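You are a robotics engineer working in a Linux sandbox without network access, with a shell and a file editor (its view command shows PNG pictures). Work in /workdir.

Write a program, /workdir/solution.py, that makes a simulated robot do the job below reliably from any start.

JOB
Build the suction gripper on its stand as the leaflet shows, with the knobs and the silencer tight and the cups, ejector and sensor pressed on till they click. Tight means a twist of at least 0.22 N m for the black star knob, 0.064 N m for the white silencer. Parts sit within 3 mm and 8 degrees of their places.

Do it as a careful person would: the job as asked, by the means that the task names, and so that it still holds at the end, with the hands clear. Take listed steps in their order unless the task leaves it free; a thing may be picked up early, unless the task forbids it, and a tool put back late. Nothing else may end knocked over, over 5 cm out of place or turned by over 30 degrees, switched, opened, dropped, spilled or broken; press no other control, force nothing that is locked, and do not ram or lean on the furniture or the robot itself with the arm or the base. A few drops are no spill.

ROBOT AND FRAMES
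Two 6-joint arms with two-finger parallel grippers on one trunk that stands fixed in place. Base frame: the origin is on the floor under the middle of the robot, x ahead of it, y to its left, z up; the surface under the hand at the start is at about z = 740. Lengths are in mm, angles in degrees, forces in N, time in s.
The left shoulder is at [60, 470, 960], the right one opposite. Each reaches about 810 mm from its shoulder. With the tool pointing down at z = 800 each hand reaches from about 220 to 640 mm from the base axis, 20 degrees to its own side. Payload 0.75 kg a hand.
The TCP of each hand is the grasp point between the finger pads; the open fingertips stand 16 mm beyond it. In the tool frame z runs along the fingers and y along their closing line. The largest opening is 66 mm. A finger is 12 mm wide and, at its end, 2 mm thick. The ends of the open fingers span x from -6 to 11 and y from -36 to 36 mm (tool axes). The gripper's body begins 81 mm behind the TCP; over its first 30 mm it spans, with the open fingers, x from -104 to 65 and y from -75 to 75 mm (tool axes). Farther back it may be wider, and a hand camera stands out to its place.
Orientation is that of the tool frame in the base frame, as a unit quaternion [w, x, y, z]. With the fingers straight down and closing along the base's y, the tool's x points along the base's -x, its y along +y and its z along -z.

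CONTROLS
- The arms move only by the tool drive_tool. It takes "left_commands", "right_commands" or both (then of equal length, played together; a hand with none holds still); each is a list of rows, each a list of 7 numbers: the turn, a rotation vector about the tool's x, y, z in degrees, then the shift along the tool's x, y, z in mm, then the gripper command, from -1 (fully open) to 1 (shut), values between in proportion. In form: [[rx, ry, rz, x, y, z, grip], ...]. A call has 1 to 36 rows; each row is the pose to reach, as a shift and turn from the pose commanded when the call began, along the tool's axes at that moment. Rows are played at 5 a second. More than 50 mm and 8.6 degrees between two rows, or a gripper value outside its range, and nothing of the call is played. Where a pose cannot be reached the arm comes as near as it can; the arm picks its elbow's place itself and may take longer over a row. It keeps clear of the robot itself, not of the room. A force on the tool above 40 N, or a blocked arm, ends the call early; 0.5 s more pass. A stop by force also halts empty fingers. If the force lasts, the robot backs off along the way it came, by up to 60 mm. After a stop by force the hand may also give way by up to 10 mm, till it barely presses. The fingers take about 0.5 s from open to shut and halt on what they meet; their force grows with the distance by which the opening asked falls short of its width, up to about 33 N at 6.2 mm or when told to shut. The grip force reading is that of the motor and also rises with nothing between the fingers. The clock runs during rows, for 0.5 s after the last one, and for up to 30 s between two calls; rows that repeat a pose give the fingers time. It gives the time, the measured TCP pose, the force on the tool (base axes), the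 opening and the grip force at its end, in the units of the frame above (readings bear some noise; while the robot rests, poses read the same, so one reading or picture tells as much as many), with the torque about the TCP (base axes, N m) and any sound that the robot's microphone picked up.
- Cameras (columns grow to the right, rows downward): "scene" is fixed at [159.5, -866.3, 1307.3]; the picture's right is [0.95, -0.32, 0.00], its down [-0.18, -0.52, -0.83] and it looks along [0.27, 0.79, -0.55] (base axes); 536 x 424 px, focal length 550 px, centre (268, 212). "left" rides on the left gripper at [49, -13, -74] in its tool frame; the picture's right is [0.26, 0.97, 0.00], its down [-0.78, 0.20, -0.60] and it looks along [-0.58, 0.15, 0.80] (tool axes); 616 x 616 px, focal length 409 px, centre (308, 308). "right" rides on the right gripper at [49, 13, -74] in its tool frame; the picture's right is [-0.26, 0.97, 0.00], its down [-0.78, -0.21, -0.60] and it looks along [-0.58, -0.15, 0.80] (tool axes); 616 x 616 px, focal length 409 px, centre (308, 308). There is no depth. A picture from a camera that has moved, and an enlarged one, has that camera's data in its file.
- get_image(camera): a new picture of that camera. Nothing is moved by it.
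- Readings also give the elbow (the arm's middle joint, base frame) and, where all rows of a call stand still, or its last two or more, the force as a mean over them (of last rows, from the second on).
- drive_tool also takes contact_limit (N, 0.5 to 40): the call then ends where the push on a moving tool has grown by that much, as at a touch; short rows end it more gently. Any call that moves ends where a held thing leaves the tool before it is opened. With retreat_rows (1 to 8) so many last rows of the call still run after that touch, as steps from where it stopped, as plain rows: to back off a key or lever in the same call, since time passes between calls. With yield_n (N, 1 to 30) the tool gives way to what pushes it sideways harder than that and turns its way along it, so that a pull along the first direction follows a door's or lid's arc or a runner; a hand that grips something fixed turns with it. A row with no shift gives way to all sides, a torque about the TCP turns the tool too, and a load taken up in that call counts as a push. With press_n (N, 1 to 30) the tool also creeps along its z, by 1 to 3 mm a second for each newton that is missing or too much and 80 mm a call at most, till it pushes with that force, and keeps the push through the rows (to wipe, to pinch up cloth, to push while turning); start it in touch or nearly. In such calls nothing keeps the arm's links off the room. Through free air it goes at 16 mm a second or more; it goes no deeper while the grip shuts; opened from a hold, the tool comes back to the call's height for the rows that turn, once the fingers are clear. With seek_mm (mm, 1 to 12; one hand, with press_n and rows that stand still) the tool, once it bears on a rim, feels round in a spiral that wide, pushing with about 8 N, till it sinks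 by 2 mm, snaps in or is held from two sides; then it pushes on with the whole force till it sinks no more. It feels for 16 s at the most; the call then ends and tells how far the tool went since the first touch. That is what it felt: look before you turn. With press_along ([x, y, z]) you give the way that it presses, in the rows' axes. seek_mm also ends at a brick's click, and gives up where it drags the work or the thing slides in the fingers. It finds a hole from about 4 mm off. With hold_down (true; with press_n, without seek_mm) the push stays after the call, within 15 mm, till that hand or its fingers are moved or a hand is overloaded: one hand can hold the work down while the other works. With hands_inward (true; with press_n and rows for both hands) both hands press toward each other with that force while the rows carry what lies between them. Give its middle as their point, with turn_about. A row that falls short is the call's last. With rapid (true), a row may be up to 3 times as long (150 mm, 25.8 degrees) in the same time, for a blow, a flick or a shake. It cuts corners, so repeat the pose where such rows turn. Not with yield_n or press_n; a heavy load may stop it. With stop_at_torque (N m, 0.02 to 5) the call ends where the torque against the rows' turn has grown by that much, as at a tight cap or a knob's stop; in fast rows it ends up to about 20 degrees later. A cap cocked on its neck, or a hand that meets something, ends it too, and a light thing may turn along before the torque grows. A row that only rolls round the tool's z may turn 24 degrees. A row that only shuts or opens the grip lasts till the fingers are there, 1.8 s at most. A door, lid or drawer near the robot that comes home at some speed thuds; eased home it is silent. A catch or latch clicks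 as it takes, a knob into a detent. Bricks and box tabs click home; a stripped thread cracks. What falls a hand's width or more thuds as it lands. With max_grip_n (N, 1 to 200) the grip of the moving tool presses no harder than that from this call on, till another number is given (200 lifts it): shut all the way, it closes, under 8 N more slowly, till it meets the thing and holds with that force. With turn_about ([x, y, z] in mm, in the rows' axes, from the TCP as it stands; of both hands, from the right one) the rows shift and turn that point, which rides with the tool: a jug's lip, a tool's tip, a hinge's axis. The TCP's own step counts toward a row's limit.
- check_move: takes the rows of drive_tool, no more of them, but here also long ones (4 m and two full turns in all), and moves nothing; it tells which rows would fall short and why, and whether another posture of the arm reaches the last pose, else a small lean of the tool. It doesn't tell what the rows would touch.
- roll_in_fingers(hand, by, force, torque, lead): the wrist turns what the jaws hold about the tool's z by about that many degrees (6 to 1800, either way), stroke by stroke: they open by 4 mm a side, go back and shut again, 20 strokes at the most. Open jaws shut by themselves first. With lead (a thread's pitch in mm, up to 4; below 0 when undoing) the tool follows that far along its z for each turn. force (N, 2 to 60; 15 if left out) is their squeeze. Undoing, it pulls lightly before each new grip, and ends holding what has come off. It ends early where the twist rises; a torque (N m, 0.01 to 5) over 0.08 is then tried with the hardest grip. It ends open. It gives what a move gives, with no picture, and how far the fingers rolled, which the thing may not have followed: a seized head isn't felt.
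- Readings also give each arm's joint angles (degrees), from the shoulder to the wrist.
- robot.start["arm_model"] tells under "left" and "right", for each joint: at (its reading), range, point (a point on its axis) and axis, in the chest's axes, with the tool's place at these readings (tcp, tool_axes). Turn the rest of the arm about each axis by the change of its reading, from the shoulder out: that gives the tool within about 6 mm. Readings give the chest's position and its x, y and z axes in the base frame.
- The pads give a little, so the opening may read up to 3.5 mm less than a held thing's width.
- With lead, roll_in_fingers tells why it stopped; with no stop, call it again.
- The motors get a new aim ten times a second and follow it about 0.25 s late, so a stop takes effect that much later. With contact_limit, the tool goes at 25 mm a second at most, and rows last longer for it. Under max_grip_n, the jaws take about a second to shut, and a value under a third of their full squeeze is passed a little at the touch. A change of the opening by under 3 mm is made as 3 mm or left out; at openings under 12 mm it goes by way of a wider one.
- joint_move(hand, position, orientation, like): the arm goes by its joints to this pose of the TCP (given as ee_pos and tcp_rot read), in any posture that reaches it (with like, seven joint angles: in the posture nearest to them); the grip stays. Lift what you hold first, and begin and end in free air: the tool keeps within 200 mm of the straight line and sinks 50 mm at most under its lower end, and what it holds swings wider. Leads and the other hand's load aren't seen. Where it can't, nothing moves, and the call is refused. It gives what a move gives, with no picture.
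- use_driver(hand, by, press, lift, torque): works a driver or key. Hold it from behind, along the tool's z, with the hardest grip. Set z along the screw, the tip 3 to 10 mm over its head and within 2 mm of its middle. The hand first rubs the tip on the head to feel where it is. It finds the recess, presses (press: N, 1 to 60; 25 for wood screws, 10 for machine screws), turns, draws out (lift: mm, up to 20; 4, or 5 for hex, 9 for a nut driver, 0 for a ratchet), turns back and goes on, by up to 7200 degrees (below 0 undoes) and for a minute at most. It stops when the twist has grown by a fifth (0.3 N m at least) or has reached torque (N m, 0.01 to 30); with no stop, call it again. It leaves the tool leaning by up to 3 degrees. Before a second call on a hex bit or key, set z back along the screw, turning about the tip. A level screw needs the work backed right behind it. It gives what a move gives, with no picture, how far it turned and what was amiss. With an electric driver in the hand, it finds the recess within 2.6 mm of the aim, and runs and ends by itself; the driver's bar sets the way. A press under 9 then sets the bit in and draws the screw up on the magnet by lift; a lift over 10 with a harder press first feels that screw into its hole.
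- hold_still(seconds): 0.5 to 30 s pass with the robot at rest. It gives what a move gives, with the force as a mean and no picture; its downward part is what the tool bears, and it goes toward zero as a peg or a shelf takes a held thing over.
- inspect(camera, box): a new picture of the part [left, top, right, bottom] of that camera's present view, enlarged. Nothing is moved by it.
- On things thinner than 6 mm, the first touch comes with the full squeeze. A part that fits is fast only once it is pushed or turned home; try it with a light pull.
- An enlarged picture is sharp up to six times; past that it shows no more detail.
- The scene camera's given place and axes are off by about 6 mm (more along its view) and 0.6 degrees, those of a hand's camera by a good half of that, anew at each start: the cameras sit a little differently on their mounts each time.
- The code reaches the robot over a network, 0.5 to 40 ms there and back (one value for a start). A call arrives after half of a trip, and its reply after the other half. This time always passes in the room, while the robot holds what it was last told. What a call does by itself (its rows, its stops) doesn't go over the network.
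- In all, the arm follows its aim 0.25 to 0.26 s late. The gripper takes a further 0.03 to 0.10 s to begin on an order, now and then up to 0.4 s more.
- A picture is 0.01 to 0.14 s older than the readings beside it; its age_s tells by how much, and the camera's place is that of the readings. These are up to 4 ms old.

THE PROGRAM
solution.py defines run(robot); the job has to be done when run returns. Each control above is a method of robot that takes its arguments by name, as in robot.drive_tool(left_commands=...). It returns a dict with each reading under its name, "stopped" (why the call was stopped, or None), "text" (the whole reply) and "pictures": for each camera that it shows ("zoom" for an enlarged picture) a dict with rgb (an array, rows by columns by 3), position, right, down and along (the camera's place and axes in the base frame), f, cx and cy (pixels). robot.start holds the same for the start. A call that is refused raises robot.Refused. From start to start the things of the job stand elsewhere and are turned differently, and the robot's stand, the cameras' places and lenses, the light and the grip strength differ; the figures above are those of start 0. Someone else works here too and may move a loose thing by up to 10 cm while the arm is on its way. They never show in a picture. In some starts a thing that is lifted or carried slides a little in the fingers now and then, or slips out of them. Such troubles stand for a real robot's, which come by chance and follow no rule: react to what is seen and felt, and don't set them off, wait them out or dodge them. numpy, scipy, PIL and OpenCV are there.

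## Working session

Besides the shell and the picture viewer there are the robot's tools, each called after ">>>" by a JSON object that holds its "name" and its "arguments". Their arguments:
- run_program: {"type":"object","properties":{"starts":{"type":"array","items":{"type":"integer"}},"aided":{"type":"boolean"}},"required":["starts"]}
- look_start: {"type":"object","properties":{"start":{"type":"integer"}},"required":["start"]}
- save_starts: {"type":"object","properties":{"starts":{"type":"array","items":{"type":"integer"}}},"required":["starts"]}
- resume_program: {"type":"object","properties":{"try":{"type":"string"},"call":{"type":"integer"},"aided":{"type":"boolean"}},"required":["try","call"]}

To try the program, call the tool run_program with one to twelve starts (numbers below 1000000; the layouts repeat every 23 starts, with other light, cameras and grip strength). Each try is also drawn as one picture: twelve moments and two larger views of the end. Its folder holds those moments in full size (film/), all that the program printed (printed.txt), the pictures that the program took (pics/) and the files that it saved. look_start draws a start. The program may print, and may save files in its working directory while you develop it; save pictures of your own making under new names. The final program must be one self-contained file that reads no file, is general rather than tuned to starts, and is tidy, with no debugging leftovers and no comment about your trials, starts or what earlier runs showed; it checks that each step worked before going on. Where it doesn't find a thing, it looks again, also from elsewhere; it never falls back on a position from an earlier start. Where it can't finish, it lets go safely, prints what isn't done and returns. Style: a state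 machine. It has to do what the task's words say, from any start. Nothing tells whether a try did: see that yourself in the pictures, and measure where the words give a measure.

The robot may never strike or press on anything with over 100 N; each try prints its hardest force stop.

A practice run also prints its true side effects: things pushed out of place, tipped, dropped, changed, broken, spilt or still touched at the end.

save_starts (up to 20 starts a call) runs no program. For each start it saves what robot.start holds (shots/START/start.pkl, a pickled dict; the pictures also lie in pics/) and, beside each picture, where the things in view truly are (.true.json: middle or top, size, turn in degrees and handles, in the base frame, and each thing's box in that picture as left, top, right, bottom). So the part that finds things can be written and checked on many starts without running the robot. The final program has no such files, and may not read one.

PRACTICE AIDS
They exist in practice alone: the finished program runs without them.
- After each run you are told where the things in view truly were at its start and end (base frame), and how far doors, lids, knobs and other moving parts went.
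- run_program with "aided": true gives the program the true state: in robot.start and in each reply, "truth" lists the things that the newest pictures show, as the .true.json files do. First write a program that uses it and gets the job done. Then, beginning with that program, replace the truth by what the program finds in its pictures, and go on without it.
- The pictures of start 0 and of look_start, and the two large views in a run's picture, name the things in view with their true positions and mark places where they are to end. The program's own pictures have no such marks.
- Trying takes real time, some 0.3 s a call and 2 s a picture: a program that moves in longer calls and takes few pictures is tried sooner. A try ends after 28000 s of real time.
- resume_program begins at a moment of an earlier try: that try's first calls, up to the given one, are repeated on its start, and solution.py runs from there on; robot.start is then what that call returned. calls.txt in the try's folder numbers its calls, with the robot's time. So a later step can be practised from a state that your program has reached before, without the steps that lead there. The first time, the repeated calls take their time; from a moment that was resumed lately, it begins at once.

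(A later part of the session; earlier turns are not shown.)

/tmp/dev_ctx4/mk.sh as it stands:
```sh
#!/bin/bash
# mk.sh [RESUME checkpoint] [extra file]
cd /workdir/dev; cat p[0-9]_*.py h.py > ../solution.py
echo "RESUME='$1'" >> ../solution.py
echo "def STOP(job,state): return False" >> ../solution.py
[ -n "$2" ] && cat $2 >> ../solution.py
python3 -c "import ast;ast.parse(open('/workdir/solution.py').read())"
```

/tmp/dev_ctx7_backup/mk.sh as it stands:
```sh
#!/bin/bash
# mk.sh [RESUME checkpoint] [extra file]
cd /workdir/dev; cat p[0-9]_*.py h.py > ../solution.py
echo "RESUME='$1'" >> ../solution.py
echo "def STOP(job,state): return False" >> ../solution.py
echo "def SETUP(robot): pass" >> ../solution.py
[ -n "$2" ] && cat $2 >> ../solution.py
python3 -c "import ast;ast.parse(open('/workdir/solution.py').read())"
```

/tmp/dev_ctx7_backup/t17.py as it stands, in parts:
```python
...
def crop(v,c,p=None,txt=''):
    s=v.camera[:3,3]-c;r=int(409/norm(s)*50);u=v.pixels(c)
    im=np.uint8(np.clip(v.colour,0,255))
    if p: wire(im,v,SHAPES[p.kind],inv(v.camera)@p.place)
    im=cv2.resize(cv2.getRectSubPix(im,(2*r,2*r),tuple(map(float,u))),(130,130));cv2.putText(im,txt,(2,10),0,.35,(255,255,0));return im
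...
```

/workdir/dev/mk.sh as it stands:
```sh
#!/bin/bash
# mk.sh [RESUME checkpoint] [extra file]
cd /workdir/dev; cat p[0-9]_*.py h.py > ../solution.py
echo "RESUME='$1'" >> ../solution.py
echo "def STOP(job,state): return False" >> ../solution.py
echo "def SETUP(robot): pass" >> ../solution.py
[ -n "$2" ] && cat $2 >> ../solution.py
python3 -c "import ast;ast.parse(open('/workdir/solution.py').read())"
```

>>> {"name": "run_program", "arguments": {"starts": [102,103,104,105,106,107,108,109,110,111,112,113]}}

```text
start 102: the program ran to its end; ended at 1709 s after 881 calls; force stops 0; side effects: none; picture: runs/062_start102/film.png
truly, at the start (base frame, mm): green spring middle [512.0, 268.0, 751.0], turned -95.0 degrees; red cross arm middle [426.0, 425.0, 769.0], turned 19.0 degrees; red cross arm middle [338.0, -125.0, 769.0], turned 86.0 degrees; green spring middle [663.0, 385.0, 751.0], turned 90.0 degrees; green spring middle [535.0, 163.0, 751.0], turned 47.0 degrees; brass collar middle [453.0, 158.0, 746.0], turned 128.0 degrees; brass collar middle [292.0, 337.0, 746.0], turned 101.0 degrees; brass collar middle [466.0, -42.0, 746.0], turned -31.0 degrees; green spring middle [573.0, 175.0, 751.0], turned 82.0 degrees; brass collar middle [510.0, -328.0, 746.0], turned 119.0 degrees; blue suction cup middle [334.0, 581.0, 754.0], turned -99.0 degrees; blue suction cup middle [251.0, 405.0, 754.0], turned -124.0 degrees; black star knob middle [530.0, 336.0, 753.0], turned 123.0 degrees; blue suction cup middle [379.0, -216.0, 754.0], turned 12.0 degrees; blue suction cup middle [277.0, -246.0, 754.0], turned 108.0 degrees; grey vacuum ejector middle [537.0, 545.0, 751.0], turned 156.0 degrees
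truly, at the end (base frame, mm): green spring middle [417.0, 238.0, 813.0], turned -124.0 degrees; red cross arm middle [351.0, 239.0, 819.0], turned 89.0 degrees; red cross arm middle [350.0, 19.0, 819.0], turned 89.0 degrees; brass collar middle [417.0, 238.0, 830.0], turned 113.0 degrees; blue suction cup middle [285.0, 240.0, 851.0], turned -174.0 degrees; blue suction cup middle [417.0, 238.0, 851.0], turned -150.0 degrees; black star knob middle [351.0, 239.0, 815.0], turned 77.0 degrees; blue suction cup middle [416.0, 18.0, 851.0], turned 11.0 degrees; blue suction cup middle [284.0, 20.0, 851.0], turned 123.0 degrees; grey vacuum ejector middle [350.0, 157.0, 808.0], turned 90.0 degrees; black star knob middle [349.0, 19.0, 815.0], turned 98.0 degrees; white silencer middle [350.0, 157.0, 833.0], turned -33.0 degrees; part sensor middle [350.0, 83.0, 812.0], turned -48.0 degrees
The suction gripper is built.

start 103: the program ran to its end; ended at 1811 s after 926 calls; force stops 0; side effects: none; picture: runs/062_start103/film.png
truly, at the start (base frame, mm): green spring middle [496.0, 4.0, 751.0], turned -93.0 degrees; red cross arm middle [393.0, 444.0, 769.0], turned 160.0 degrees; red cross arm middle [410.0, -142.0, 769.0], turned 95.0 degrees; green spring middle [469.0, 328.0, 751.0], turned 158.0 degrees; brass collar middle [538.0, 311.0, 746.0], turned 92.0 degrees; brass collar middle [678.0, 285.0, 746.0], turned 52.0 degrees; green spring middle [403.0, -337.0, 751.0], turned 142.0 degrees; brass collar middle [455.0, -208.0, 746.0], turned -84.0 degrees; blue suction cup middle [527.0, 588.0, 754.0], turned 100.0 degrees; blue suction cup middle [285.0, 379.0, 754.0], turned 14.0 degrees; black star knob middle [487.0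, 222.0, 753.0], turned -138.0 degrees; blue suction cup middle [261.0, -180.0, 754.0], turned 74.0 degrees; blue suction cup middle [458.0, -277.0, 754.0], turned -57.0 degrees; grey vacuum ejector middle [522.0, 439.0, 751.0], turned -16.0 degrees; white silencer middle [330.0, -355.0, 749.0], turned -165.0 degrees; part sensor middle [229.0, -102.0, 749.0], turned -134.0 degrees
truly, at the end (base frame, mm): green spring middle [415.0, 20.0, 813.0], turned 175.0 degrees; red cross arm middle [350.0, 239.0, 819.0], turned 90.0 degrees; red cross arm middle [350.0, 19.0, 819.0], turned 90.0 degrees; green spring middle [284.0, 239.0, 813.0], turned -35.0 degrees; brass collar middle [416.0, 20.0, 830.0], turned 11.0 degrees; brass collar middle [284.0, 239.0, 830.0], turned -132.0 degrees; blue suction cup middle [416.0, 240.0, 851.0], turned 69.0 degrees; blue suction cup middle [284.0, 239.0, 851.0], turned -17.0 degrees; black star knob middle [350.0, 240.0, 815.0], turned -145.0 degrees; blue suction cup middle [284.0, 19.0, 851.0], turned 75.0 degrees; blue suction cup middle [416.0, 20.0, 851.0], turned -41.0 degrees; grey vacuum ejector middle [350.0, 158.0, 808.0], turned 90.0 degrees; black star knob middle [350.0, 20.0, 815.0], turned -72.0 degrees; white silencer middle [350.0, 158.0, 833.0], turned -13.0 degrees; part sensor middle [350.0, 84.0, 812.0], turned -64.0 degrees
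The suction gripper is built.

start 104: the program ran to its end; ended at 1796 s after 961 calls; force stops 0; side effects: none; picture: runs/062_start104/film.png
truly, at the start (base frame, mm): green spring middle [621.0, 281.0, 751.0], turned 62.0 degrees; red cross arm middle [427.0, 269.0, 769.0], turned 132.0 degrees; red cross arm middle [308.0, -284.0, 769.0], turned -106.0 degrees; green spring middle [502.0, -289.0, 751.0], turned 174.0 degrees; brass collar middle [577.0, 131.0, 746.0], turned -104.0 degrees; brass collar middle [511.0, 150.0, 746.0], turned 87.0 degrees; brass collar middle [608.0, -222.0, 746.0], turned 98.0 degrees; green spring middle [551.0, -108.0, 751.0], turned -159.0 degrees; brass collar middle [561.0, -64.0, 746.0], turned 167.0 degrees; blue suction cup middle [294.0, 389.0, 754.0], turned -98.0 degrees; blue suction cup middle [574.0, 351.0, 754.0], turned -40.0 degrees; black star knob middle [567.0, 186.0, 753.0], turned 124.0 degrees; blue suction cup middle [466.0, -414.0, 754.0], turned -22.0 degrees; blue suction cup middle [548.0, -315.0, 754.0], turned -156.0 degrees; grey vacuum ejector middle [253.0, 226.0, 751.0], turned -10.0 degrees; black star knob middle [563.0, -258.0, 753.0], turned 176.0 degrees
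truly, at the end (base frame, mm): green spring middle [466.0, 89.0, 813.0], turned 3.0 degrees; red cross arm middle [400.0, 90.0, 819.0], turned 90.0 degrees; red cross arm middle [399.0, -130.0, 819.0], turned -90.0 degrees; brass collar middle [466.0, 90.0, 830.0], turned -112.0 degrees; blue suction cup middle [334.0, 90.0, 851.0], turned -132.0 degrees; blue suction cup middle [466.0, 90.0, 851.0], turned -75.0 degrees; black star knob middle [400.0, 89.0, 815.0], turned 81.0 degrees; blue suction cup middle [465.0, -130.0, 851.0], turned 8.0 degrees; blue suction cup middle [333.0, -130.0, 851.0], turned -117.0 degrees; grey vacuum ejector middle [400.0, 7.0, 808.0], turned 90.0 degrees; black star knob middle [399.0, -131.0, 815.0], turned 158.0 degrees; white silencer middle [400.0, 7.0, 833.0], turned 57.0 degrees; part sensor middle [399.0, -67.0, 812.0], turned 0.0 degrees
The suction gripper is built.

start 105: the program ran to its end; ended at 1871 s after 975 calls; force stops 0; side effects: none; picture: runs/062_start105/film.png
truly, at the start (base frame, mm): green spring middle [555.0, -61.0, 751.0], turned 177.0 degrees; red cross arm middle [364.0, 299.0, 769.0], turned -83.0 degrees; red cross arm middle [346.0, -301.0, 769.0], turned -83.0 degrees; green spring middle [560.0, 162.0, 751.0], turned -12.0 degrees; green spring middle [623.0, 220.0, 751.0], turned 123.0 degrees; brass collar middle [400.0, 504.0, 746.0], turned -96.0 degrees; brass collar middle [653.0, -225.0, 746.0], turned 31.0 degrees; green spring middle [546.0, -105.0, 751.0], turned -16.0 degrees; brass collar middle [580.0, -195.0, 746.0], turned 64.0 degrees; blue suction cup middle [607.0, 355.0, 754.0], turned 32.0 degrees; blue suction cup middle [713.0, 348.0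, 754.0], turned -66.0 degrees; black star knob middle [539.0, 68.0, 753.0], turned -69.0 degrees; blue suction cup middle [265.0, -169.0, 754.0], turned -162.0 degrees; blue suction cup middle [510.0, -248.0, 754.0], turned 146.0 degrees; black star knob middle [515.0, -156.0, 753.0], turned -133.0 degrees; white silencer middle [239.0, -102.0, 749.0], turned -113.0 degrees
truly, at the end (base frame, mm): green spring middle [464.0, -30.0, 813.0], turned 160.0 degrees; red cross arm middle [399.0, 191.0, 819.0], turned -91.0 degrees; red cross arm middle [398.0, -30.0, 819.0], turned -91.0 degrees; green spring middle [333.0, 192.0, 813.0], turned 108.0 degrees; brass collar middle [333.0, 192.0, 830.0], turned -3.0 degrees; brass collar middle [464.0, -30.0, 830.0], turned 66.0 degrees; blue suction cup middle [465.0, 190.0, 851.0], turned -12.0 degrees; blue suction cup middle [333.0, 191.0, 851.0], turned -129.0 degrees; black star knob middle [400.0, 191.0, 815.0], turned -88.0 degrees; blue suction cup middle [464.0, -31.0, 851.0], turned 17.0 degrees; blue suction cup middle [332.0, -29.0, 851.0], turned 174.0 degrees; grey vacuum ejector middle [400.0, 109.0, 808.0], turned 90.0 degrees; black star knob middle [399.0, -29.0, 815.0], turned -149.0 degrees; white silencer middle [400.0, 109.0, 833.0], turned -33.0 degrees; part sensor middle [399.0, 35.0, 812.0], turned -57.0 degrees
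The suction gripper is built.

start 106: the program ran to its end; ended at 1800 s after 902 calls; force stops 0; side effects: none; picture: runs/062_start106/film.png
truly, at the start (base frame, mm): green spring middle [239.0, -9.0, 751.0], turned -171.0 degrees; red cross arm middle [431.0, 238.0, 769.0], turned -94.0 degrees; red cross arm middle [716.0, -372.0, 769.0], turned 159.0 degrees; green spring middle [296.0, 93.0, 751.0], turned -64.0 degrees; green spring middle [527.0, -89.0, 751.0], turned 57.0 degrees; brass collar middle [312.0, 321.0, 746.0], turned -9.0 degrees; brass collar middle [277.0, 278.0, 746.0], turned 32.0 degrees; brass collar middle [277.0, -118.0, 746.0], turned -62.0 degrees; green spring middle [562.0, -36.0, 751.0], turned 146.0 degrees; brass collar middle [382.0, -336.0, 746.0], turned 157.0 degrees; blue suction cup middle [599.0, 122.0, 754.0], turned -103.0 degrees; blue suction cup middle [307.0, 415.0, 754.0], turned -27.0 degrees; black star knob middle [527.0, 28.0, 753.0], turned -173.0 degrees; blue suction cup middle [556.0, -280.0, 754.0], turned 143.0 degrees; blue suction cup middle [337.0, -257.0, 754.0], turned -90.0 degrees; grey vacuum ejector middle [492.0, 326.0, 751.0], turned 17.0 degrees
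truly, at the end (base frame, mm): red cross arm middle [400.0, 89.0, 819.0], turned -90.0 degrees; red cross arm middle [400.0, -130.0, 819.0], turned -90.0 degrees; green spring middle [465.0, 90.0, 813.0], turned -110.0 degrees; brass collar middle [465.0, 90.0, 830.0], turned 34.0 degrees; brass collar middle [466.0, -129.0, 830.0], turned -5.0 degrees; green spring middle [465.0, -130.0, 813.0], turned 166.0 degrees; brass collar middle [334.0, -130.0, 830.0], turned 171.0 degrees; blue suction cup middle [466.0, 90.0, 851.0], turned -120.0 degrees; blue suction cup middle [334.0, 89.0, 851.0], turned -73.0 degrees; black star knob middle [400.0, -130.0, 815.0], turned 83.0 degrees; blue suction cup middle [334.0, -130.0, 851.0], turned 172.0 degrees; blue suction cup middle [466.0, -130.0, 851.0], turned -77.0 degrees; grey vacuum ejector middle [399.0, 8.0, 808.0], turned -90.0 degrees; black star knob middle [399.0, 90.0, 815.0], turned 68.0 degrees; white silencer middle [399.0, 8.0, 833.0], turned -103.0 degrees; part sensor middle [399.0, -66.0, 812.0], turned 4.0 degrees
sensor, grasp: the part does not lift
The suction gripper is built.

start 107: the program ran to its end; ended at 1725 s after 880 calls; force stops 0; side effects: none; picture: runs/062_start107/film.png
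truly, at the start (base frame, mm): green spring middle [467.0, 178.0, 751.0], turned -21.0 degrees; red cross arm middle [416.0, 286.0, 769.0], turned -92.0 degrees; red cross arm middle [337.0, -380.0, 769.0], turned -106.0 degrees; green spring middle [460.0, 455.0, 751.0], turned -15.0 degrees; green spring middle [517.0, 42.0, 751.0], turned 36.0 degrees; brass collar middle [297.0, 364.0, 746.0], turned 62.0 degrees; brass collar middle [221.0, 326.0, 746.0], turned -88.0 degrees; brass collar middle [454.0, -235.0, 746.0], turned 120.0 degrees; green spring middle [257.0, -281.0, 751.0], turned -111.0 degrees; brass collar middle [324.0, -308.0, 746.0], turned 3.0 degrees; blue suction cup middle [302.0, 229.0, 754.0], turned 70.0 degrees; black star knob middle [499.0, -9.0, 753.0], turned -129.0 degrees; blue suction cup middle [458.0, -123.0, 754.0], turned -8.0 degrees; blue suction cup middle [585.0, -341.0, 754.0], turned 33.0 degrees; grey vacuum ejector middle [478.0, 124.0, 751.0], turned 19.0 degrees; black star knob middle [233.0, 28.0, 753.0], turned -122.0 degrees
truly, at the end (base frame, mm): red cross arm middle [350.0, 139.0, 819.0], turned -90.0 degrees; red cross arm middle [348.0, -80.0, 819.0], turned -90.0 degrees; green spring middle [284.0, 140.0, 813.0], turned -80.0 degrees; green spring middle [283.0, -80.0, 813.0], turned 5.0 degrees; brass collar middle [414.0, -81.0, 830.0], turned 136.0 degrees; green spring middle [414.0, -80.0, 813.0], turned -111.0 degrees; brass collar middle [283.0, -79.0, 830.0], turned 35.0 degrees; blue suction cup middle [416.0, 139.0, 851.0], turned 101.0 degrees; blue suction cup middle [284.0, 139.0, 851.0], turned 52.0 degrees; black star knob middle [349.0, -81.0, 815.0], turned -146.0 degrees; blue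 suction cup middle [282.0, -80.0, 851.0], turned -81.0 degrees; blue suction cup middle [414.0, -81.0, 851.0], turned 64.0 degrees; grey vacuum ejector middle [350.0, 57.0, 808.0], turned 90.0 degrees; black star knob middle [350.0, 139.0, 815.0], turned -26.0 degrees; white silencer middle [350.0, 57.0, 833.0], turned 50.0 degrees; part sensor middle [349.0, -17.0, 812.0], turned 53.0 degrees
right cross arm, align: the way is blocked
right star knob, align: the hand does not settle over the seat
The suction gripper is built.

start 108: the program ran to its end; ended at 1983 s after 1006 calls; force stops 0; side effects: none; picture: runs/062_start108/film.png
truly, at the start (base frame, mm): green spring middle [590.0, -88.0, 751.0], turned 103.0 degrees; red cross arm middle [336.0, 206.0, 769.0], turned -69.0 degrees; red cross arm middle [651.0, -375.0, 769.0], turned -111.0 degrees; green spring middle [626.0, 162.0, 751.0], turned -162.0 degrees; green spring middle [301.0, -294.0, 751.0], turned -69.0 degrees; brass collar middle [292.0, 332.0, 746.0], turned 10.0 degrees; brass collar middle [520.0, -33.0, 746.0], turned -98.0 degrees; brass collar middle [608.0, -44.0, 746.0], turned 122.0 degrees; green spring middle [570.0, -1.0, 751.0], turned 152.0 degrees; brass collar middle [525.0, -206.0, 746.0], turned 166.0 degrees; blue suction cup middle [475.0, 243.0, 754.0], turned -162.0 degrees; blue suction cup middle [364.0, 328.0, 754.0], turned -124.0 degrees; black star knob middle [553.0, 203.0, 753.0], turned -144.0 degrees; blue suction cup middle [624.0, -207.0, 754.0], turned -59.0 degrees; blue suction cup middle [532.0, -127.0, 754.0], turned -99.0 degrees; grey vacuum ejector middle [316.0, 451.0, 751.0], turned 29.0 degrees
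truly, at the end (base frame, mm): red cross arm middle [399.0, 91.0, 819.0], turned -90.0 degrees; red cross arm middle [399.0, -129.0, 819.0], turned -90.0 degrees; green spring middle [465.0, 91.0, 813.0], turned -177.0 degrees; green spring middle [333.0, -129.0, 813.0], turned -66.0 degrees; brass collar middle [465.0, 91.0, 830.0], turned -5.0 degrees; brass collar middle [333.0, 90.0, 830.0], turned 142.0 degrees; green spring middle [334.0, 90.0, 813.0], turned 172.0 degrees; blue suction cup middle [465.0, 91.0, 851.0], turned -139.0 degrees; black star knob middle [399.0, 91.0, 815.0], turned 168.0 degrees; blue suction cup middle [333.0, -129.0, 851.0], turned 144.0 degrees; grey vacuum ejector middle [399.0, 9.0, 808.0], turned -90.0 degrees; white silencer middle [399.0, 9.0, 833.0], turned -45.0 degrees
The suction gripper is built.

start 109: the program ran to its end; ended at 1554 s after 790 calls; force stops 4, the hardest at 45 N; side effects: none; picture: runs/062_start109/film.png
truly, at the start (base frame, mm): green spring middle [587.0, -103.0, 751.0], turned 141.0 degrees; red cross arm middle [412.0, 228.0, 769.0], turned -99.0 degrees; red cross arm middle [654.0, -219.0, 769.0], turned -15.0 degrees; green spring middle [573.0, 132.0, 751.0], turned 23.0 degrees; green spring middle [501.0, -354.0, 751.0], turned 59.0 degrees; brass collar middle [629.0, 75.0, 746.0], turned -79.0 degrees; brass collar middle [413.0, 169.0, 746.0], turned -31.0 degrees; brass collar middle [312.0, -120.0, 746.0], turned 26.0 degrees; green spring middle [284.0, -437.0, 751.0], turned -102.0 degrees; brass collar middle [535.0, -377.0, 746.0], turned -94.0 degrees; blue suction cup middle [371.0, 331.0, 754.0], turned 67.0 degrees; blue suction cup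 middle [726.0, 295.0, 754.0], turned 139.0 degrees; black star knob middle [577.0, 242.0, 753.0], turned -104.0 degrees; blue suction cup middle [407.0, -385.0, 754.0], turned -39.0 degrees; blue suction cup middle [330.0, -403.0, 754.0], turned 49.0 degrees; grey vacuum ejector middle [567.0, 395.0, 751.0], turned -36.0 degrees
truly, at the end (base frame, mm): green spring middle [587.0, -103.0, 751.0], turned 141.0 degrees; red cross arm middle [449.0, 91.0, 819.0], turned -90.0 degrees; red cross arm middle [449.0, -130.0, 819.0], turned 90.0 degrees; green spring middle [573.0, 132.0, 751.0], turned 23.0 degrees; green spring middle [501.0, -354.0, 751.0], turned 59.0 degrees; brass collar middle [293.0, 458.0, 746.0], turned 131.0 degrees; brass collar middle [413.0, 169.0, 746.0], turned -31.0 degrees; brass collar middle [312.0, -120.0, 746.0], turned 26.0 degrees; green spring middle [284.0, -437.0, 751.0], turned -102.0 degrees; brass collar middle [535.0, -377.0, 746.0], turned -94.0 degrees; blue suction cup middle [371.0, 331.0, 754.0], turned 67.0 degrees; blue suction cup middle [726.0, 295.0, 754.0], turned 139.0 degrees; black star knob middle [449.0, 91.0, 815.0], turned -155.0 degrees; blue suction cup middle [407.0, -385.0, 754.0], turned -39.0 degrees; blue suction cup middle [330.0, -403.0, 754.0], turned 49.0 degrees; grey vacuum ejector middle [449.0, 9.0, 809.0], turned -91.0 degrees
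silencer, thumb: the part does not click
silencer, thumb: the part does not click
silencer, thumb: the part does not click
silencer, thumb: the part does not click
No part was found for the silencer.
Not done: silencer, first left spring, second left spring, first right spring, second right spring, first left collar, second left collar, first right collar, second right collar, first left cup, second left cup, first right cup, second right cup.

start 110: the program ran to its end; ended at 1734 s after 886 calls; force stops 0; side effects: none; picture: runs/062_start110/film.png
truly, at the start (base frame, mm): green spring middle [487.0, 405.0, 751.0], turned -19.0 degrees; red cross arm middle [372.0, 223.0, 769.0], turned -89.0 degrees; red cross arm middle [312.0, -245.0, 769.0], turned -116.0 degrees; green spring middle [540.0, 21.0, 751.0], turned -162.0 degrees; green spring middle [579.0, 102.0, 751.0], turned 16.0 degrees; brass collar middle [487.0, 246.0, 746.0], turned 123.0 degrees; brass collar middle [341.0, 419.0, 746.0], turned -66.0 degrees; brass collar middle [532.0, -363.0, 746.0], turned 118.0 degrees; green spring middle [248.0, -475.0, 751.0], turned -143.0 degrees; brass collar middle [510.0, -126.0, 746.0], turned -81.0 degrees; blue suction cup middle [324.0, 289.0, 754.0], turned 56.0 degrees; blue suction cup middle [416.0, 300.0, 754.0], turned -131.0 degrees; black star knob middle [478.0, 305.0, 753.0], turned 31.0 degrees; blue suction cup middle [552.0, -430.0, 754.0], turned 155.0 degrees; blue suction cup middle [461.0, -382.0, 754.0], turned -130.0 degrees; grey vacuum ejector middle [527.0, 186.0, 751.0], turned 105.0 degrees
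truly, at the end (base frame, mm): red cross arm middle [399.0, 91.0, 819.0], turned -90.0 degrees; red cross arm middle [399.0, -129.0, 819.0], turned -90.0 degrees; green spring middle [465.0, 91.0, 813.0], turned -3.0 degrees; brass collar middle [465.0, 91.0, 830.0], turned 114.0 degrees; green spring middle [333.0, -130.0, 813.0], turned -97.0 degrees; blue suction cup middle [465.0, 91.0, 851.0], turned 37.0 degrees; blue suction cup middle [333.0, 92.0, 851.0], turned -161.0 degrees; black star knob middle [399.0, 91.0, 815.0], turned 4.0 degrees; blue suction cup middle [333.0, -129.0, 851.0], turned -161.0 degrees; grey vacuum ejector middle [399.0, 9.0, 808.0], turned 90.0 degrees; black star knob middle [399.0, -129.0, 815.0], turned -151.0 degrees; white silencer middle [399.0, 9.0, 833.0], turned -78.0 degrees
left star knob, grasp: the part is not where it was
The suction gripper is built.

start 111: the program ran to its end; ended at 1869 s after 1001 calls; force stops 0; side effects: none; picture: runs/062_start111/film.png
truly, at the start (base frame, mm): green spring middle [569.0, 349.0, 751.0], turned 44.0 degrees; red cross arm middle [256.0, 558.0, 769.0], turned -174.0 degrees; red cross arm middle [451.0, -239.0, 769.0], turned -75.0 degrees; green spring middle [577.0, 535.0, 751.0], turned 36.0 degrees; green spring middle [559.0, -70.0, 751.0], turned -43.0 degrees; brass collar middle [560.0, 311.0, 746.0], turned 86.0 degrees; brass collar middle [551.0, 385.0, 746.0], turned 17.0 degrees; brass collar middle [509.0, 80.0, 746.0], turned 94.0 degrees; green spring middle [419.0, -35.0, 751.0], turned -99.0 degrees; brass collar middle [396.0, 79.0, 746.0], turned 174.0 degrees; blue suction cup middle [339.0, 525.0, 754.0], turned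 6.0 degrees; blue suction cup middle [443.0, 606.0, 754.0], turned 145.0 degrees; black star knob middle [581.0, 161.0, 753.0], turned 83.0 degrees; blue suction cup middle [556.0, 220.0, 754.0], turned -58.0 degrees; grey vacuum ejector middle [429.0, 497.0, 751.0], turned 158.0 degrees; black star knob middle [491.0, -121.0, 753.0], turned 157.0 degrees
truly, at the end (base frame, mm): green spring middle [466.0, 170.0, 813.0], turned 92.0 degrees; red cross arm middle [400.0, 391.0, 819.0], turned 90.0 degrees; red cross arm middle [400.0, 171.0, 819.0], turned 89.0 degrees; green spring middle [334.0, 392.0, 813.0], turned 6.0 degrees; green spring middle [334.0, 172.0, 813.0], turned -19.0 degrees; brass collar middle [467.0, 390.0, 830.0], turned 56.0 degrees; brass collar middle [334.0, 391.0, 830.0], turned 11.0 degrees; brass collar middle [333.0, 172.0, 830.0], turned 78.0 degrees; green spring middle [466.0, 391.0, 813.0], turned -82.0 degrees; brass collar middle [466.0, 170.0, 830.0], turned -97.0 degrees; blue suction cup middle [466.0, 170.0, 851.0], turned 5.0 degrees; blue suction cup middle [334.0, 392.0, 851.0], turned 114.0 degrees; black star knob middle [400.0, 391.0, 815.0], turned 74.0 degrees; blue suction cup middle [334.0, 172.0, 851.0], turned -90.0 degrees; blue suction cup middle [466.0, 391.0, 851.0], turned 46.0 degrees; grey vacuum ejector middle [399.0, 309.0, 808.0], turned 90.0 degrees
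The suction gripper is built.

start 112: the program ran to its end; ended at 1671 s after 863 calls; force stops 0; side effects: none; picture: runs/062_start112/film.png
truly, at the start (base frame, mm): green spring middle [555.0, 60.0, 751.0], turned -40.0 degrees; red cross arm middle [445.0, 315.0, 769.0], turned -90.0 degrees; red cross arm middle [386.0, -215.0, 769.0], turned 170.0 degrees; green spring middle [488.0, -260.0, 751.0], turned 135.0 degrees; brass collar middle [549.0, 236.0, 746.0], turned 19.0 degrees; brass collar middle [574.0, -196.0, 746.0], turned 34.0 degrees; green spring middle [272.0, 32.0, 751.0], turned 122.0 degrees; brass collar middle [497.0, -313.0, 746.0], turned -161.0 degrees; blue suction cup middle [299.0, 378.0, 754.0], turned 2.0 degrees; blue suction cup middle [448.0, 447.0, 754.0], turned 42.0 degrees; black star knob middle [551.0, 139.0, 753.0], turned 126.0 degrees; blue suction cup middle [430.0, -335.0, 754.0], turned 162.0 degrees; blue suction cup middle [337.0, -338.0, 754.0], turned 155.0 degrees; grey vacuum ejector middle [525.0, 407.0, 751.0], turned -45.0 degrees; black star knob middle [634.0, -280.0, 753.0], turned -154.0 degrees; white silencer middle [434.0, -386.0, 749.0], turned -89.0 degrees
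truly, at the end (base frame, mm): green spring middle [334.0, -29.0, 813.0], turned -57.0 degrees; red cross arm middle [401.0, 190.0, 819.0], turned -90.0 degrees; red cross arm middle [399.0, -30.0, 819.0], turned 90.0 degrees; green spring middle [465.0, -30.0, 813.0], turned 168.0 degrees; brass collar middle [467.0, 190.0, 830.0], turned 157.0 degrees; brass collar middle [465.0, -30.0, 830.0], turned 66.0 degrees; green spring middle [466.0, 190.0, 813.0], turned 138.0 degrees; brass collar middle [333.0, -29.0, 830.0], turned -115.0 degrees; blue suction cup middle [467.0, 190.0, 851.0], turned -15.0 degrees; black star knob middle [401.0, 190.0, 815.0], turned 91.0 degrees; blue suction cup middle [465.0, -30.0, 851.0], turned -137.0 degrees; blue suction cup middle [333.0, -30.0, 851.0], turned -174.0 degrees; grey vacuum ejector middle [400.0, 108.0, 808.0], turned -90.0 degrees; black star knob middle [399.0, -30.0, 815.0], turned -148.0 degrees; white silencer middle [400.0, 108.0, 833.0], turned -43.0 degrees; part sensor middle [400.0, 34.0, 812.0], turned -31.0 degrees
The suction gripper is built.

start 113: the program ran to its end; ended at 1800 s after 900 calls; force stops 0; side effects: none; picture: runs/062_start113/film.png
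truly, at the start (base frame, mm): green spring middle [513.0, -83.0, 751.0], turned -138.0 degrees; red cross arm middle [344.0, 253.0, 769.0], turned 90.0 degrees; red cross arm middle [312.0, -166.0, 769.0], turned -89.0 degrees; green spring middle [536.0, 79.0, 751.0], turned 163.0 degrees; green spring middle [220.0, -296.0, 751.0], turned 111.0 degrees; brass collar middle [542.0, 254.0, 746.0], turned -170.0 degrees; brass collar middle [485.0, 160.0, 746.0], turned 91.0 degrees; brass collar middle [493.0, -136.0, 746.0], turned 30.0 degrees; green spring middle [280.0, -229.0, 751.0], turned -159.0 degrees; brass collar middle [489.0, -221.0, 746.0], turned 92.0 degrees; blue suction cup middle [393.0, 330.0, 754.0], turned 122.0 degrees; black star knob middle [494.0, 327.0, 753.0], turned -133.0 degrees; blue suction cup middle [556.0, -182.0, 754.0], turned 40.0 degrees; blue suction cup middle [449.0, -204.0, 754.0], turned -177.0 degrees; grey vacuum ejector middle [485.0, -2.0, 751.0], turned 86.0 degrees; black star knob middle [361.0, -264.0, 753.0], turned -178.0 degrees
truly, at the end (base frame, mm): red cross arm middle [349.0, 140.0, 819.0], turned 90.0 degrees; red cross arm middle [349.0, -80.0, 819.0], turned 90.0 degrees; green spring middle [414.0, 141.0, 813.0], turned 162.0 degrees; brass collar middle [414.0, 141.0, 830.0], turned 176.0 degrees; brass collar middle [415.0, -80.0, 830.0], turned 20.0 degrees; blue suction cup middle [415.0, 140.0, 851.0], turned 103.0 degrees; blue suction cup middle [283.0, 140.0, 851.0], turned -80.0 degrees; black star knob middle [350.0, 141.0, 815.0], turned 171.0 degrees; blue suction cup middle [415.0, -80.0, 851.0], turned 54.0 degrees; grey vacuum ejector middle [349.0, 59.0, 808.0], turned 90.0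 degrees; white silencer middle [349.0, 59.0, 833.0], turned 58.0 degrees
left cross arm, approach: the part is not where it was
second right spring, grasp: the part is not where it was
The suction gripper is built.
```

```bash
cd /workdir && ls runs/062_start109 | head; tail -n +640 runs/062_start109/calls.txt | head -5; ls runs/062_start109/pics/*.png | wc -l; cat runs/062_start109/printed.txt | head -20; sed -n '/^class Microphone/,/^class /p' dev/p4_arm.py; sed -n '/    def push_home/,/^    def [a-z_]*(self/p;/    def descend/,/^    def [a-z_]*(self/p' dev/p4_arm.py
```

```text
calls.txt
film
film.png
pics
printed.txt
solution.py
640 1234.8 s drive_tool
641 1235.9 s drive_tool
642 1237.2 s drive_tool
643 1238.3 s drive_tool
644 1240.6 s drive_tool
134
silencer, thumb: the part does not click
silencer, thumb: the part does not click
silencer, thumb: the part does not click
silencer, thumb: the part does not click
No part was found for the silencer.
Not done: silencer, first left spring, second left spring, first right spring, second right spring, first left collar, second left collar, first right collar, second right collar, first left cup, second left cup, first right cup, second right cup.
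class Microphone:
    """Follows by ear whether a push fit has yet to click, or has popped out again."""

    def __init__(self):
        self.unsnapped = False

    def listen(self, reply):
        for sound in re.findall("pop|click|snap", str(reply.get("heard"))):
            self.unsnapped = sound == "pop"


class Arm:
    def descend(self, target, speed=5.0, nudges=1, up=EZ):
        """Goes down in a straight line to the height of a tool pose; gives how far above it the tool has stayed."""
        for attempt in range(1 + nudges):
            short = self.tool[2, 3] - target[2, 3]
            if short < 0.7 or not self.advance(-up * (min(short, 3.0) if attempt else short), speed):
                break
        return self.tool[2, 3] - target[2, 3]

    def nudge(self, goal):
    def push_home(self, forces):
        """Bears straight down harder and harder until it clicks."""
        start, beyond, last = self.command, self.bearing(1.0), 0
        for force in forces:
            ramp = [*np.linspace(last, force, 6)[1:], force, force, force]
            if not self.microphone.unsnapped or not self.play(start + np.outer(ramp, beyond)):
                break
            last = force
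        self.relax()

    def trace(self, path, stride, force=0.0, **options):
```

```bash
cd /workdir/dev && cat > x_stop2.py <<'E'
def STOP(job,state): return 'silencer' in job.world.fitted or state=='search' and job.seat.kind=='silencer' and job.failures>2
E
./mk.sh "" x_stop2.py
```

```text
(no output)
```

>>> {"name": "run_program", "arguments": {"starts": [109], "aided": true}}

```text
start 109: the program ran to its end; ended at 1472 s after 838 calls; force stops 0; side effects: none; picture: runs/063_start109/film.png
truly, at the start (base frame, mm): green spring middle [587.0, -103.0, 751.0], turned 141.0 degrees; red cross arm middle [412.0, 228.0, 769.0], turned -99.0 degrees; red cross arm middle [654.0, -219.0, 769.0], turned -15.0 degrees; green spring middle [573.0, 132.0, 751.0], turned 23.0 degrees; green spring middle [501.0, -354.0, 751.0], turned 59.0 degrees; brass collar middle [629.0, 75.0, 746.0], turned -79.0 degrees; brass collar middle [413.0, 169.0, 746.0], turned -31.0 degrees; brass collar middle [312.0, -120.0, 746.0], turned 26.0 degrees; green spring middle [284.0, -437.0, 751.0], turned -102.0 degrees; brass collar middle [535.0, -377.0, 746.0], turned -94.0 degrees; blue suction cup middle [371.0, 331.0, 754.0], turned 67.0 degrees; blue suction cup middle [726.0, 295.0, 754.0], turned 139.0 degrees; black star knob middle [577.0, 242.0, 753.0], turned -104.0 degrees; blue suction cup middle [407.0, -385.0, 754.0], turned -39.0 degrees; blue suction cup middle [330.0, -403.0, 754.0], turned 49.0 degrees; grey vacuum ejector middle [567.0, 395.0, 751.0], turned -36.0 degrees
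truly, at the end (base frame, mm): green spring middle [587.0, -103.0, 751.0], turned 141.0 degrees; red cross arm middle [450.0, 91.0, 819.0], turned -90.0 degrees; red cross arm middle [450.0, -129.0, 819.0], turned 90.0 degrees; green spring middle [501.0, -354.0, 751.0], turned 59.0 degrees; brass collar middle [294.0, 458.0, 746.0], turned 116.0 degrees; brass collar middle [312.0, -120.0, 746.0], turned 26.0 degrees; green spring middle [284.0, -437.0, 751.0], turned -102.0 degrees; brass collar middle [535.0, -377.0, 746.0], turned -94.0 degrees; blue suction cup middle [371.0, 331.0, 754.0], turned 67.0 degrees; blue suction cup middle [726.0, 295.0, 754.0], turned 139.0 degrees; black star knob middle [449.0, 91.0, 815.0], turned -171.0 degrees; blue suction cup middle [407.0, -385.0, 754.0], turned -39.0 degrees; blue suction cup middle [330.0, -403.0, 754.0], turned 49.0 degrees; grey vacuum ejector middle [449.0, 9.0, 808.0], turned -91.0 degrees; black star knob middle [449.0, -129.0, 815.0], turned 22.0 degrees; white silencer middle [449.0, 9.0, 833.0], turned -54.0 degrees
left cross arm, check_spot: the part is not where it was put
choose 838 7 cpu 101 MB 356
```

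```bash
cd /workdir && grep get_image runs/062_start109/calls.txt | awk '$1>500{printf "%s@%s ",$1,$2}'; echo; ls runs/062_start109/pics/*.png | tail -42 | xargs -n1 basename | tr '\n' ' '; ls runs/062_start109/film; grep -E "^[a-z]" runs/063_start109/log.txt | grep -E "silencer|ejector" | tr '\n' ';' | sed 's/ silencer//g'
```

```text
505@974.3 508@989.9 510@995.6 519@1017.1 526@1026.6 528@1033.3 530@1038.7 539@1060.5 546@1070.1 548@1075.3 550@1079.7 557@1096.1 559@1098.9 561@1100.9 567@1108.3 569@1113.4 627@1206.9 629@1213.1 721@1387.4 723@1394.8 725@1400.8 727@1404.3 729@1409.1 731@1415.3 734@1425.4 736@1429.2 738@1432.8 740@1437.1 742@1442.8 744@1448.3 746@1452.1 748@1456.0 750@1460.8 752@1463.6 754@1469.1 756@1472.8 759@1481.0 761@1485.8 763@1492.7 765@1497.2 767@1501.7 769@1505.7 771@1511.9 773@1515.8 775@1521.7 778@1529.3 780@1532.6 782@1537.2 784@1540.5 786@1544.0 788@1548.2 
601_left.png 603_left.png 611_left.png 613_left.png 615_left.png 621_left.png 623_left.png 682_left.png 684_left.png 779_left.png 781_left.png 783_left.png 785_left.png 787_left.png 789_left.png 793_right.png 795_right.png 797_right.png 799_right.png 801_right.png 803_right.png 805_right.png 807_right.png 809_right.png 811_right.png 813_right.png 815_right.png 818_left.png 820_left.png 822_left.png 825_left.png 827_left.png 829_left.png 831_left.png 833_left.png 835_left.png 838_right.png 840_right.png 842_right.png 844_right.png 846_right.png 848_right.png 00_0s.png
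01_37s.png
02_110s.png
03_166s.png
04_234s.png
05_369s.png
06_512s.png
07_789s.png
08_933s.png
09_1096s.png
10_1347s.png
11_1554s.png
approach ejector @525;grasp ejector @529;align ejector @538;set_down ejector @541;release ejector @544;check_spot ejector @547;approach ejector @548;grasp ejector @551;align ejector @559;insert ejector @566;align ejector @571;insert ejector @580;press ejector @584;release ejector @588;verify ejector @591;choose ejector @592;approach @592;grasp @595;align @604;set_down @607;release @610;check_spot @613;approach @614;grasp @616;align @623;set_down @626;release @629;check_spot @632;approach @633;grasp @635;align @641;insert @646;screw @648;release @650;verify @653;retake @654;screw @659;release @834;verify @837;
```

```bash
cd /workdir && python3 - <<'E'
from PIL import Image,ImageDraw
d='runs/062_start109/'
ims=[]
for n,box in (('pics/621_left',(170,70,450,350)),('pics/623_left',(170,70,450,350)),('pics/682_left',(170,70,450,350)),('pics/684_left',(170,70,450,350)),('pics/779_left',(100,0,500,400)),('film/10_1347s',None)):
    im=Image.open(d+n+'.png').convert('RGB')
    if box: im=im.crop(box)
    im=im.resize((460,int(460*im.height/im.width)),Image.BICUBIC);ImageDraw.Draw(im).text((3,3),n,fill='yellow');ims.append(im)
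m=Image.new('RGB',(1380,920))
for i,im in enumerate(ims): m.paste(im,(i%3*460,i//3*460))
m.save('m.png')
E
awk '$1>=569 && $1<=721{printf "%s:%s ",$1,$2}' runs/062_start109/calls.txt
```

```text
569:1113.4 570:1116.0 571:1118.5 572:1120.4 573:1121.5 574:1122.6 575:1123.5 576:1124.2 577:1125.9 578:1127.2 579:1128.5 580:1129.6 581:1131.5 582:1134.5 583:1135.7 584:1136.8 585:1137.7 586:1140.6 587:1141.7 588:1144.3 589:1147.2 590:1148.4 591:1149.5 592:1150.2 593:1153.1 594:1154.2 595:1156.1 596:1159.0 597:1160.1 598:1161.0 599:1161.9 600:1164.8 601:1166.2 602:1167.5 603:1168.8 604:1170.1 605:1171.4 606:1172.7 607:1174.0 608:1175.9 609:1178.8 610:1179.9 611:1181.0 612:1181.7 613:1184.6 614:1185.7 615:1187.6 616:1190.6 617:1191.7 618:1192.8 619:1193.7 620:1196.6 621:1197.7 622:1199.6 623:1202.6 624:1203.7 625:1204.6 626:1206.9 627:1206.9 628:1213.1 629:1213.1 630:1215.5 631:1216.8 632:1220.1 633:1222.2 634:1223.9 635:1225.0 636:1227.1 637:1229.2 638:1231.3 639:1233.4 640:1234.8 641:1235.9 642:1237.2 643:1238.3 644:1240.6 645:1242.5 646:1243.6 647:1245.7 648:1247.8 649:1249.9 650:1252.0 651:1254.1 652:1255.2 653:1257.7 654:1260.8 655:1263.1 656:1265.0 657:1266.2 658:1268.2 659:1270.3 660:1272.5 661:1274.6 662:1275.9 663:1277.0 664:1278.3 665:1279.4 666:1281.8 667:1283.7 668:1285.8 669:1287.9 670:1290.0 671:1292.1 672:1294.2 673:1295.3 674:1297.8 675:1300.9 676:1303.2 677:1304.9 678:1306.0 679:1308.1 680:1310.2 681:1312.3 682:1314.4 683:1315.8 684:1316.9 685:1318.2 686:1319.3 687:1321.6 688:1324.1 689:1326.0 690:1328.1 691:1330.2 692:1332.3 693:1334.4 694:1336.5 695:1337.7 696:1340.2 697:1343.3 698:1345.6 699:1347.5 700:1348.6 701:1350.7 702:1352.8 703:1354.9 704:1357.0 705:1358.5 706:1359.6 707:1360.9 708:1362.0 709:1364.3 710:1366.2 711:1367.3 712:1369.4 713:1371.5 714:1373.6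 715:1375.7 716:1377.8 717:1378.9 718:1380.0 719:1382.1 720:1387.4 721:1387.4 
```

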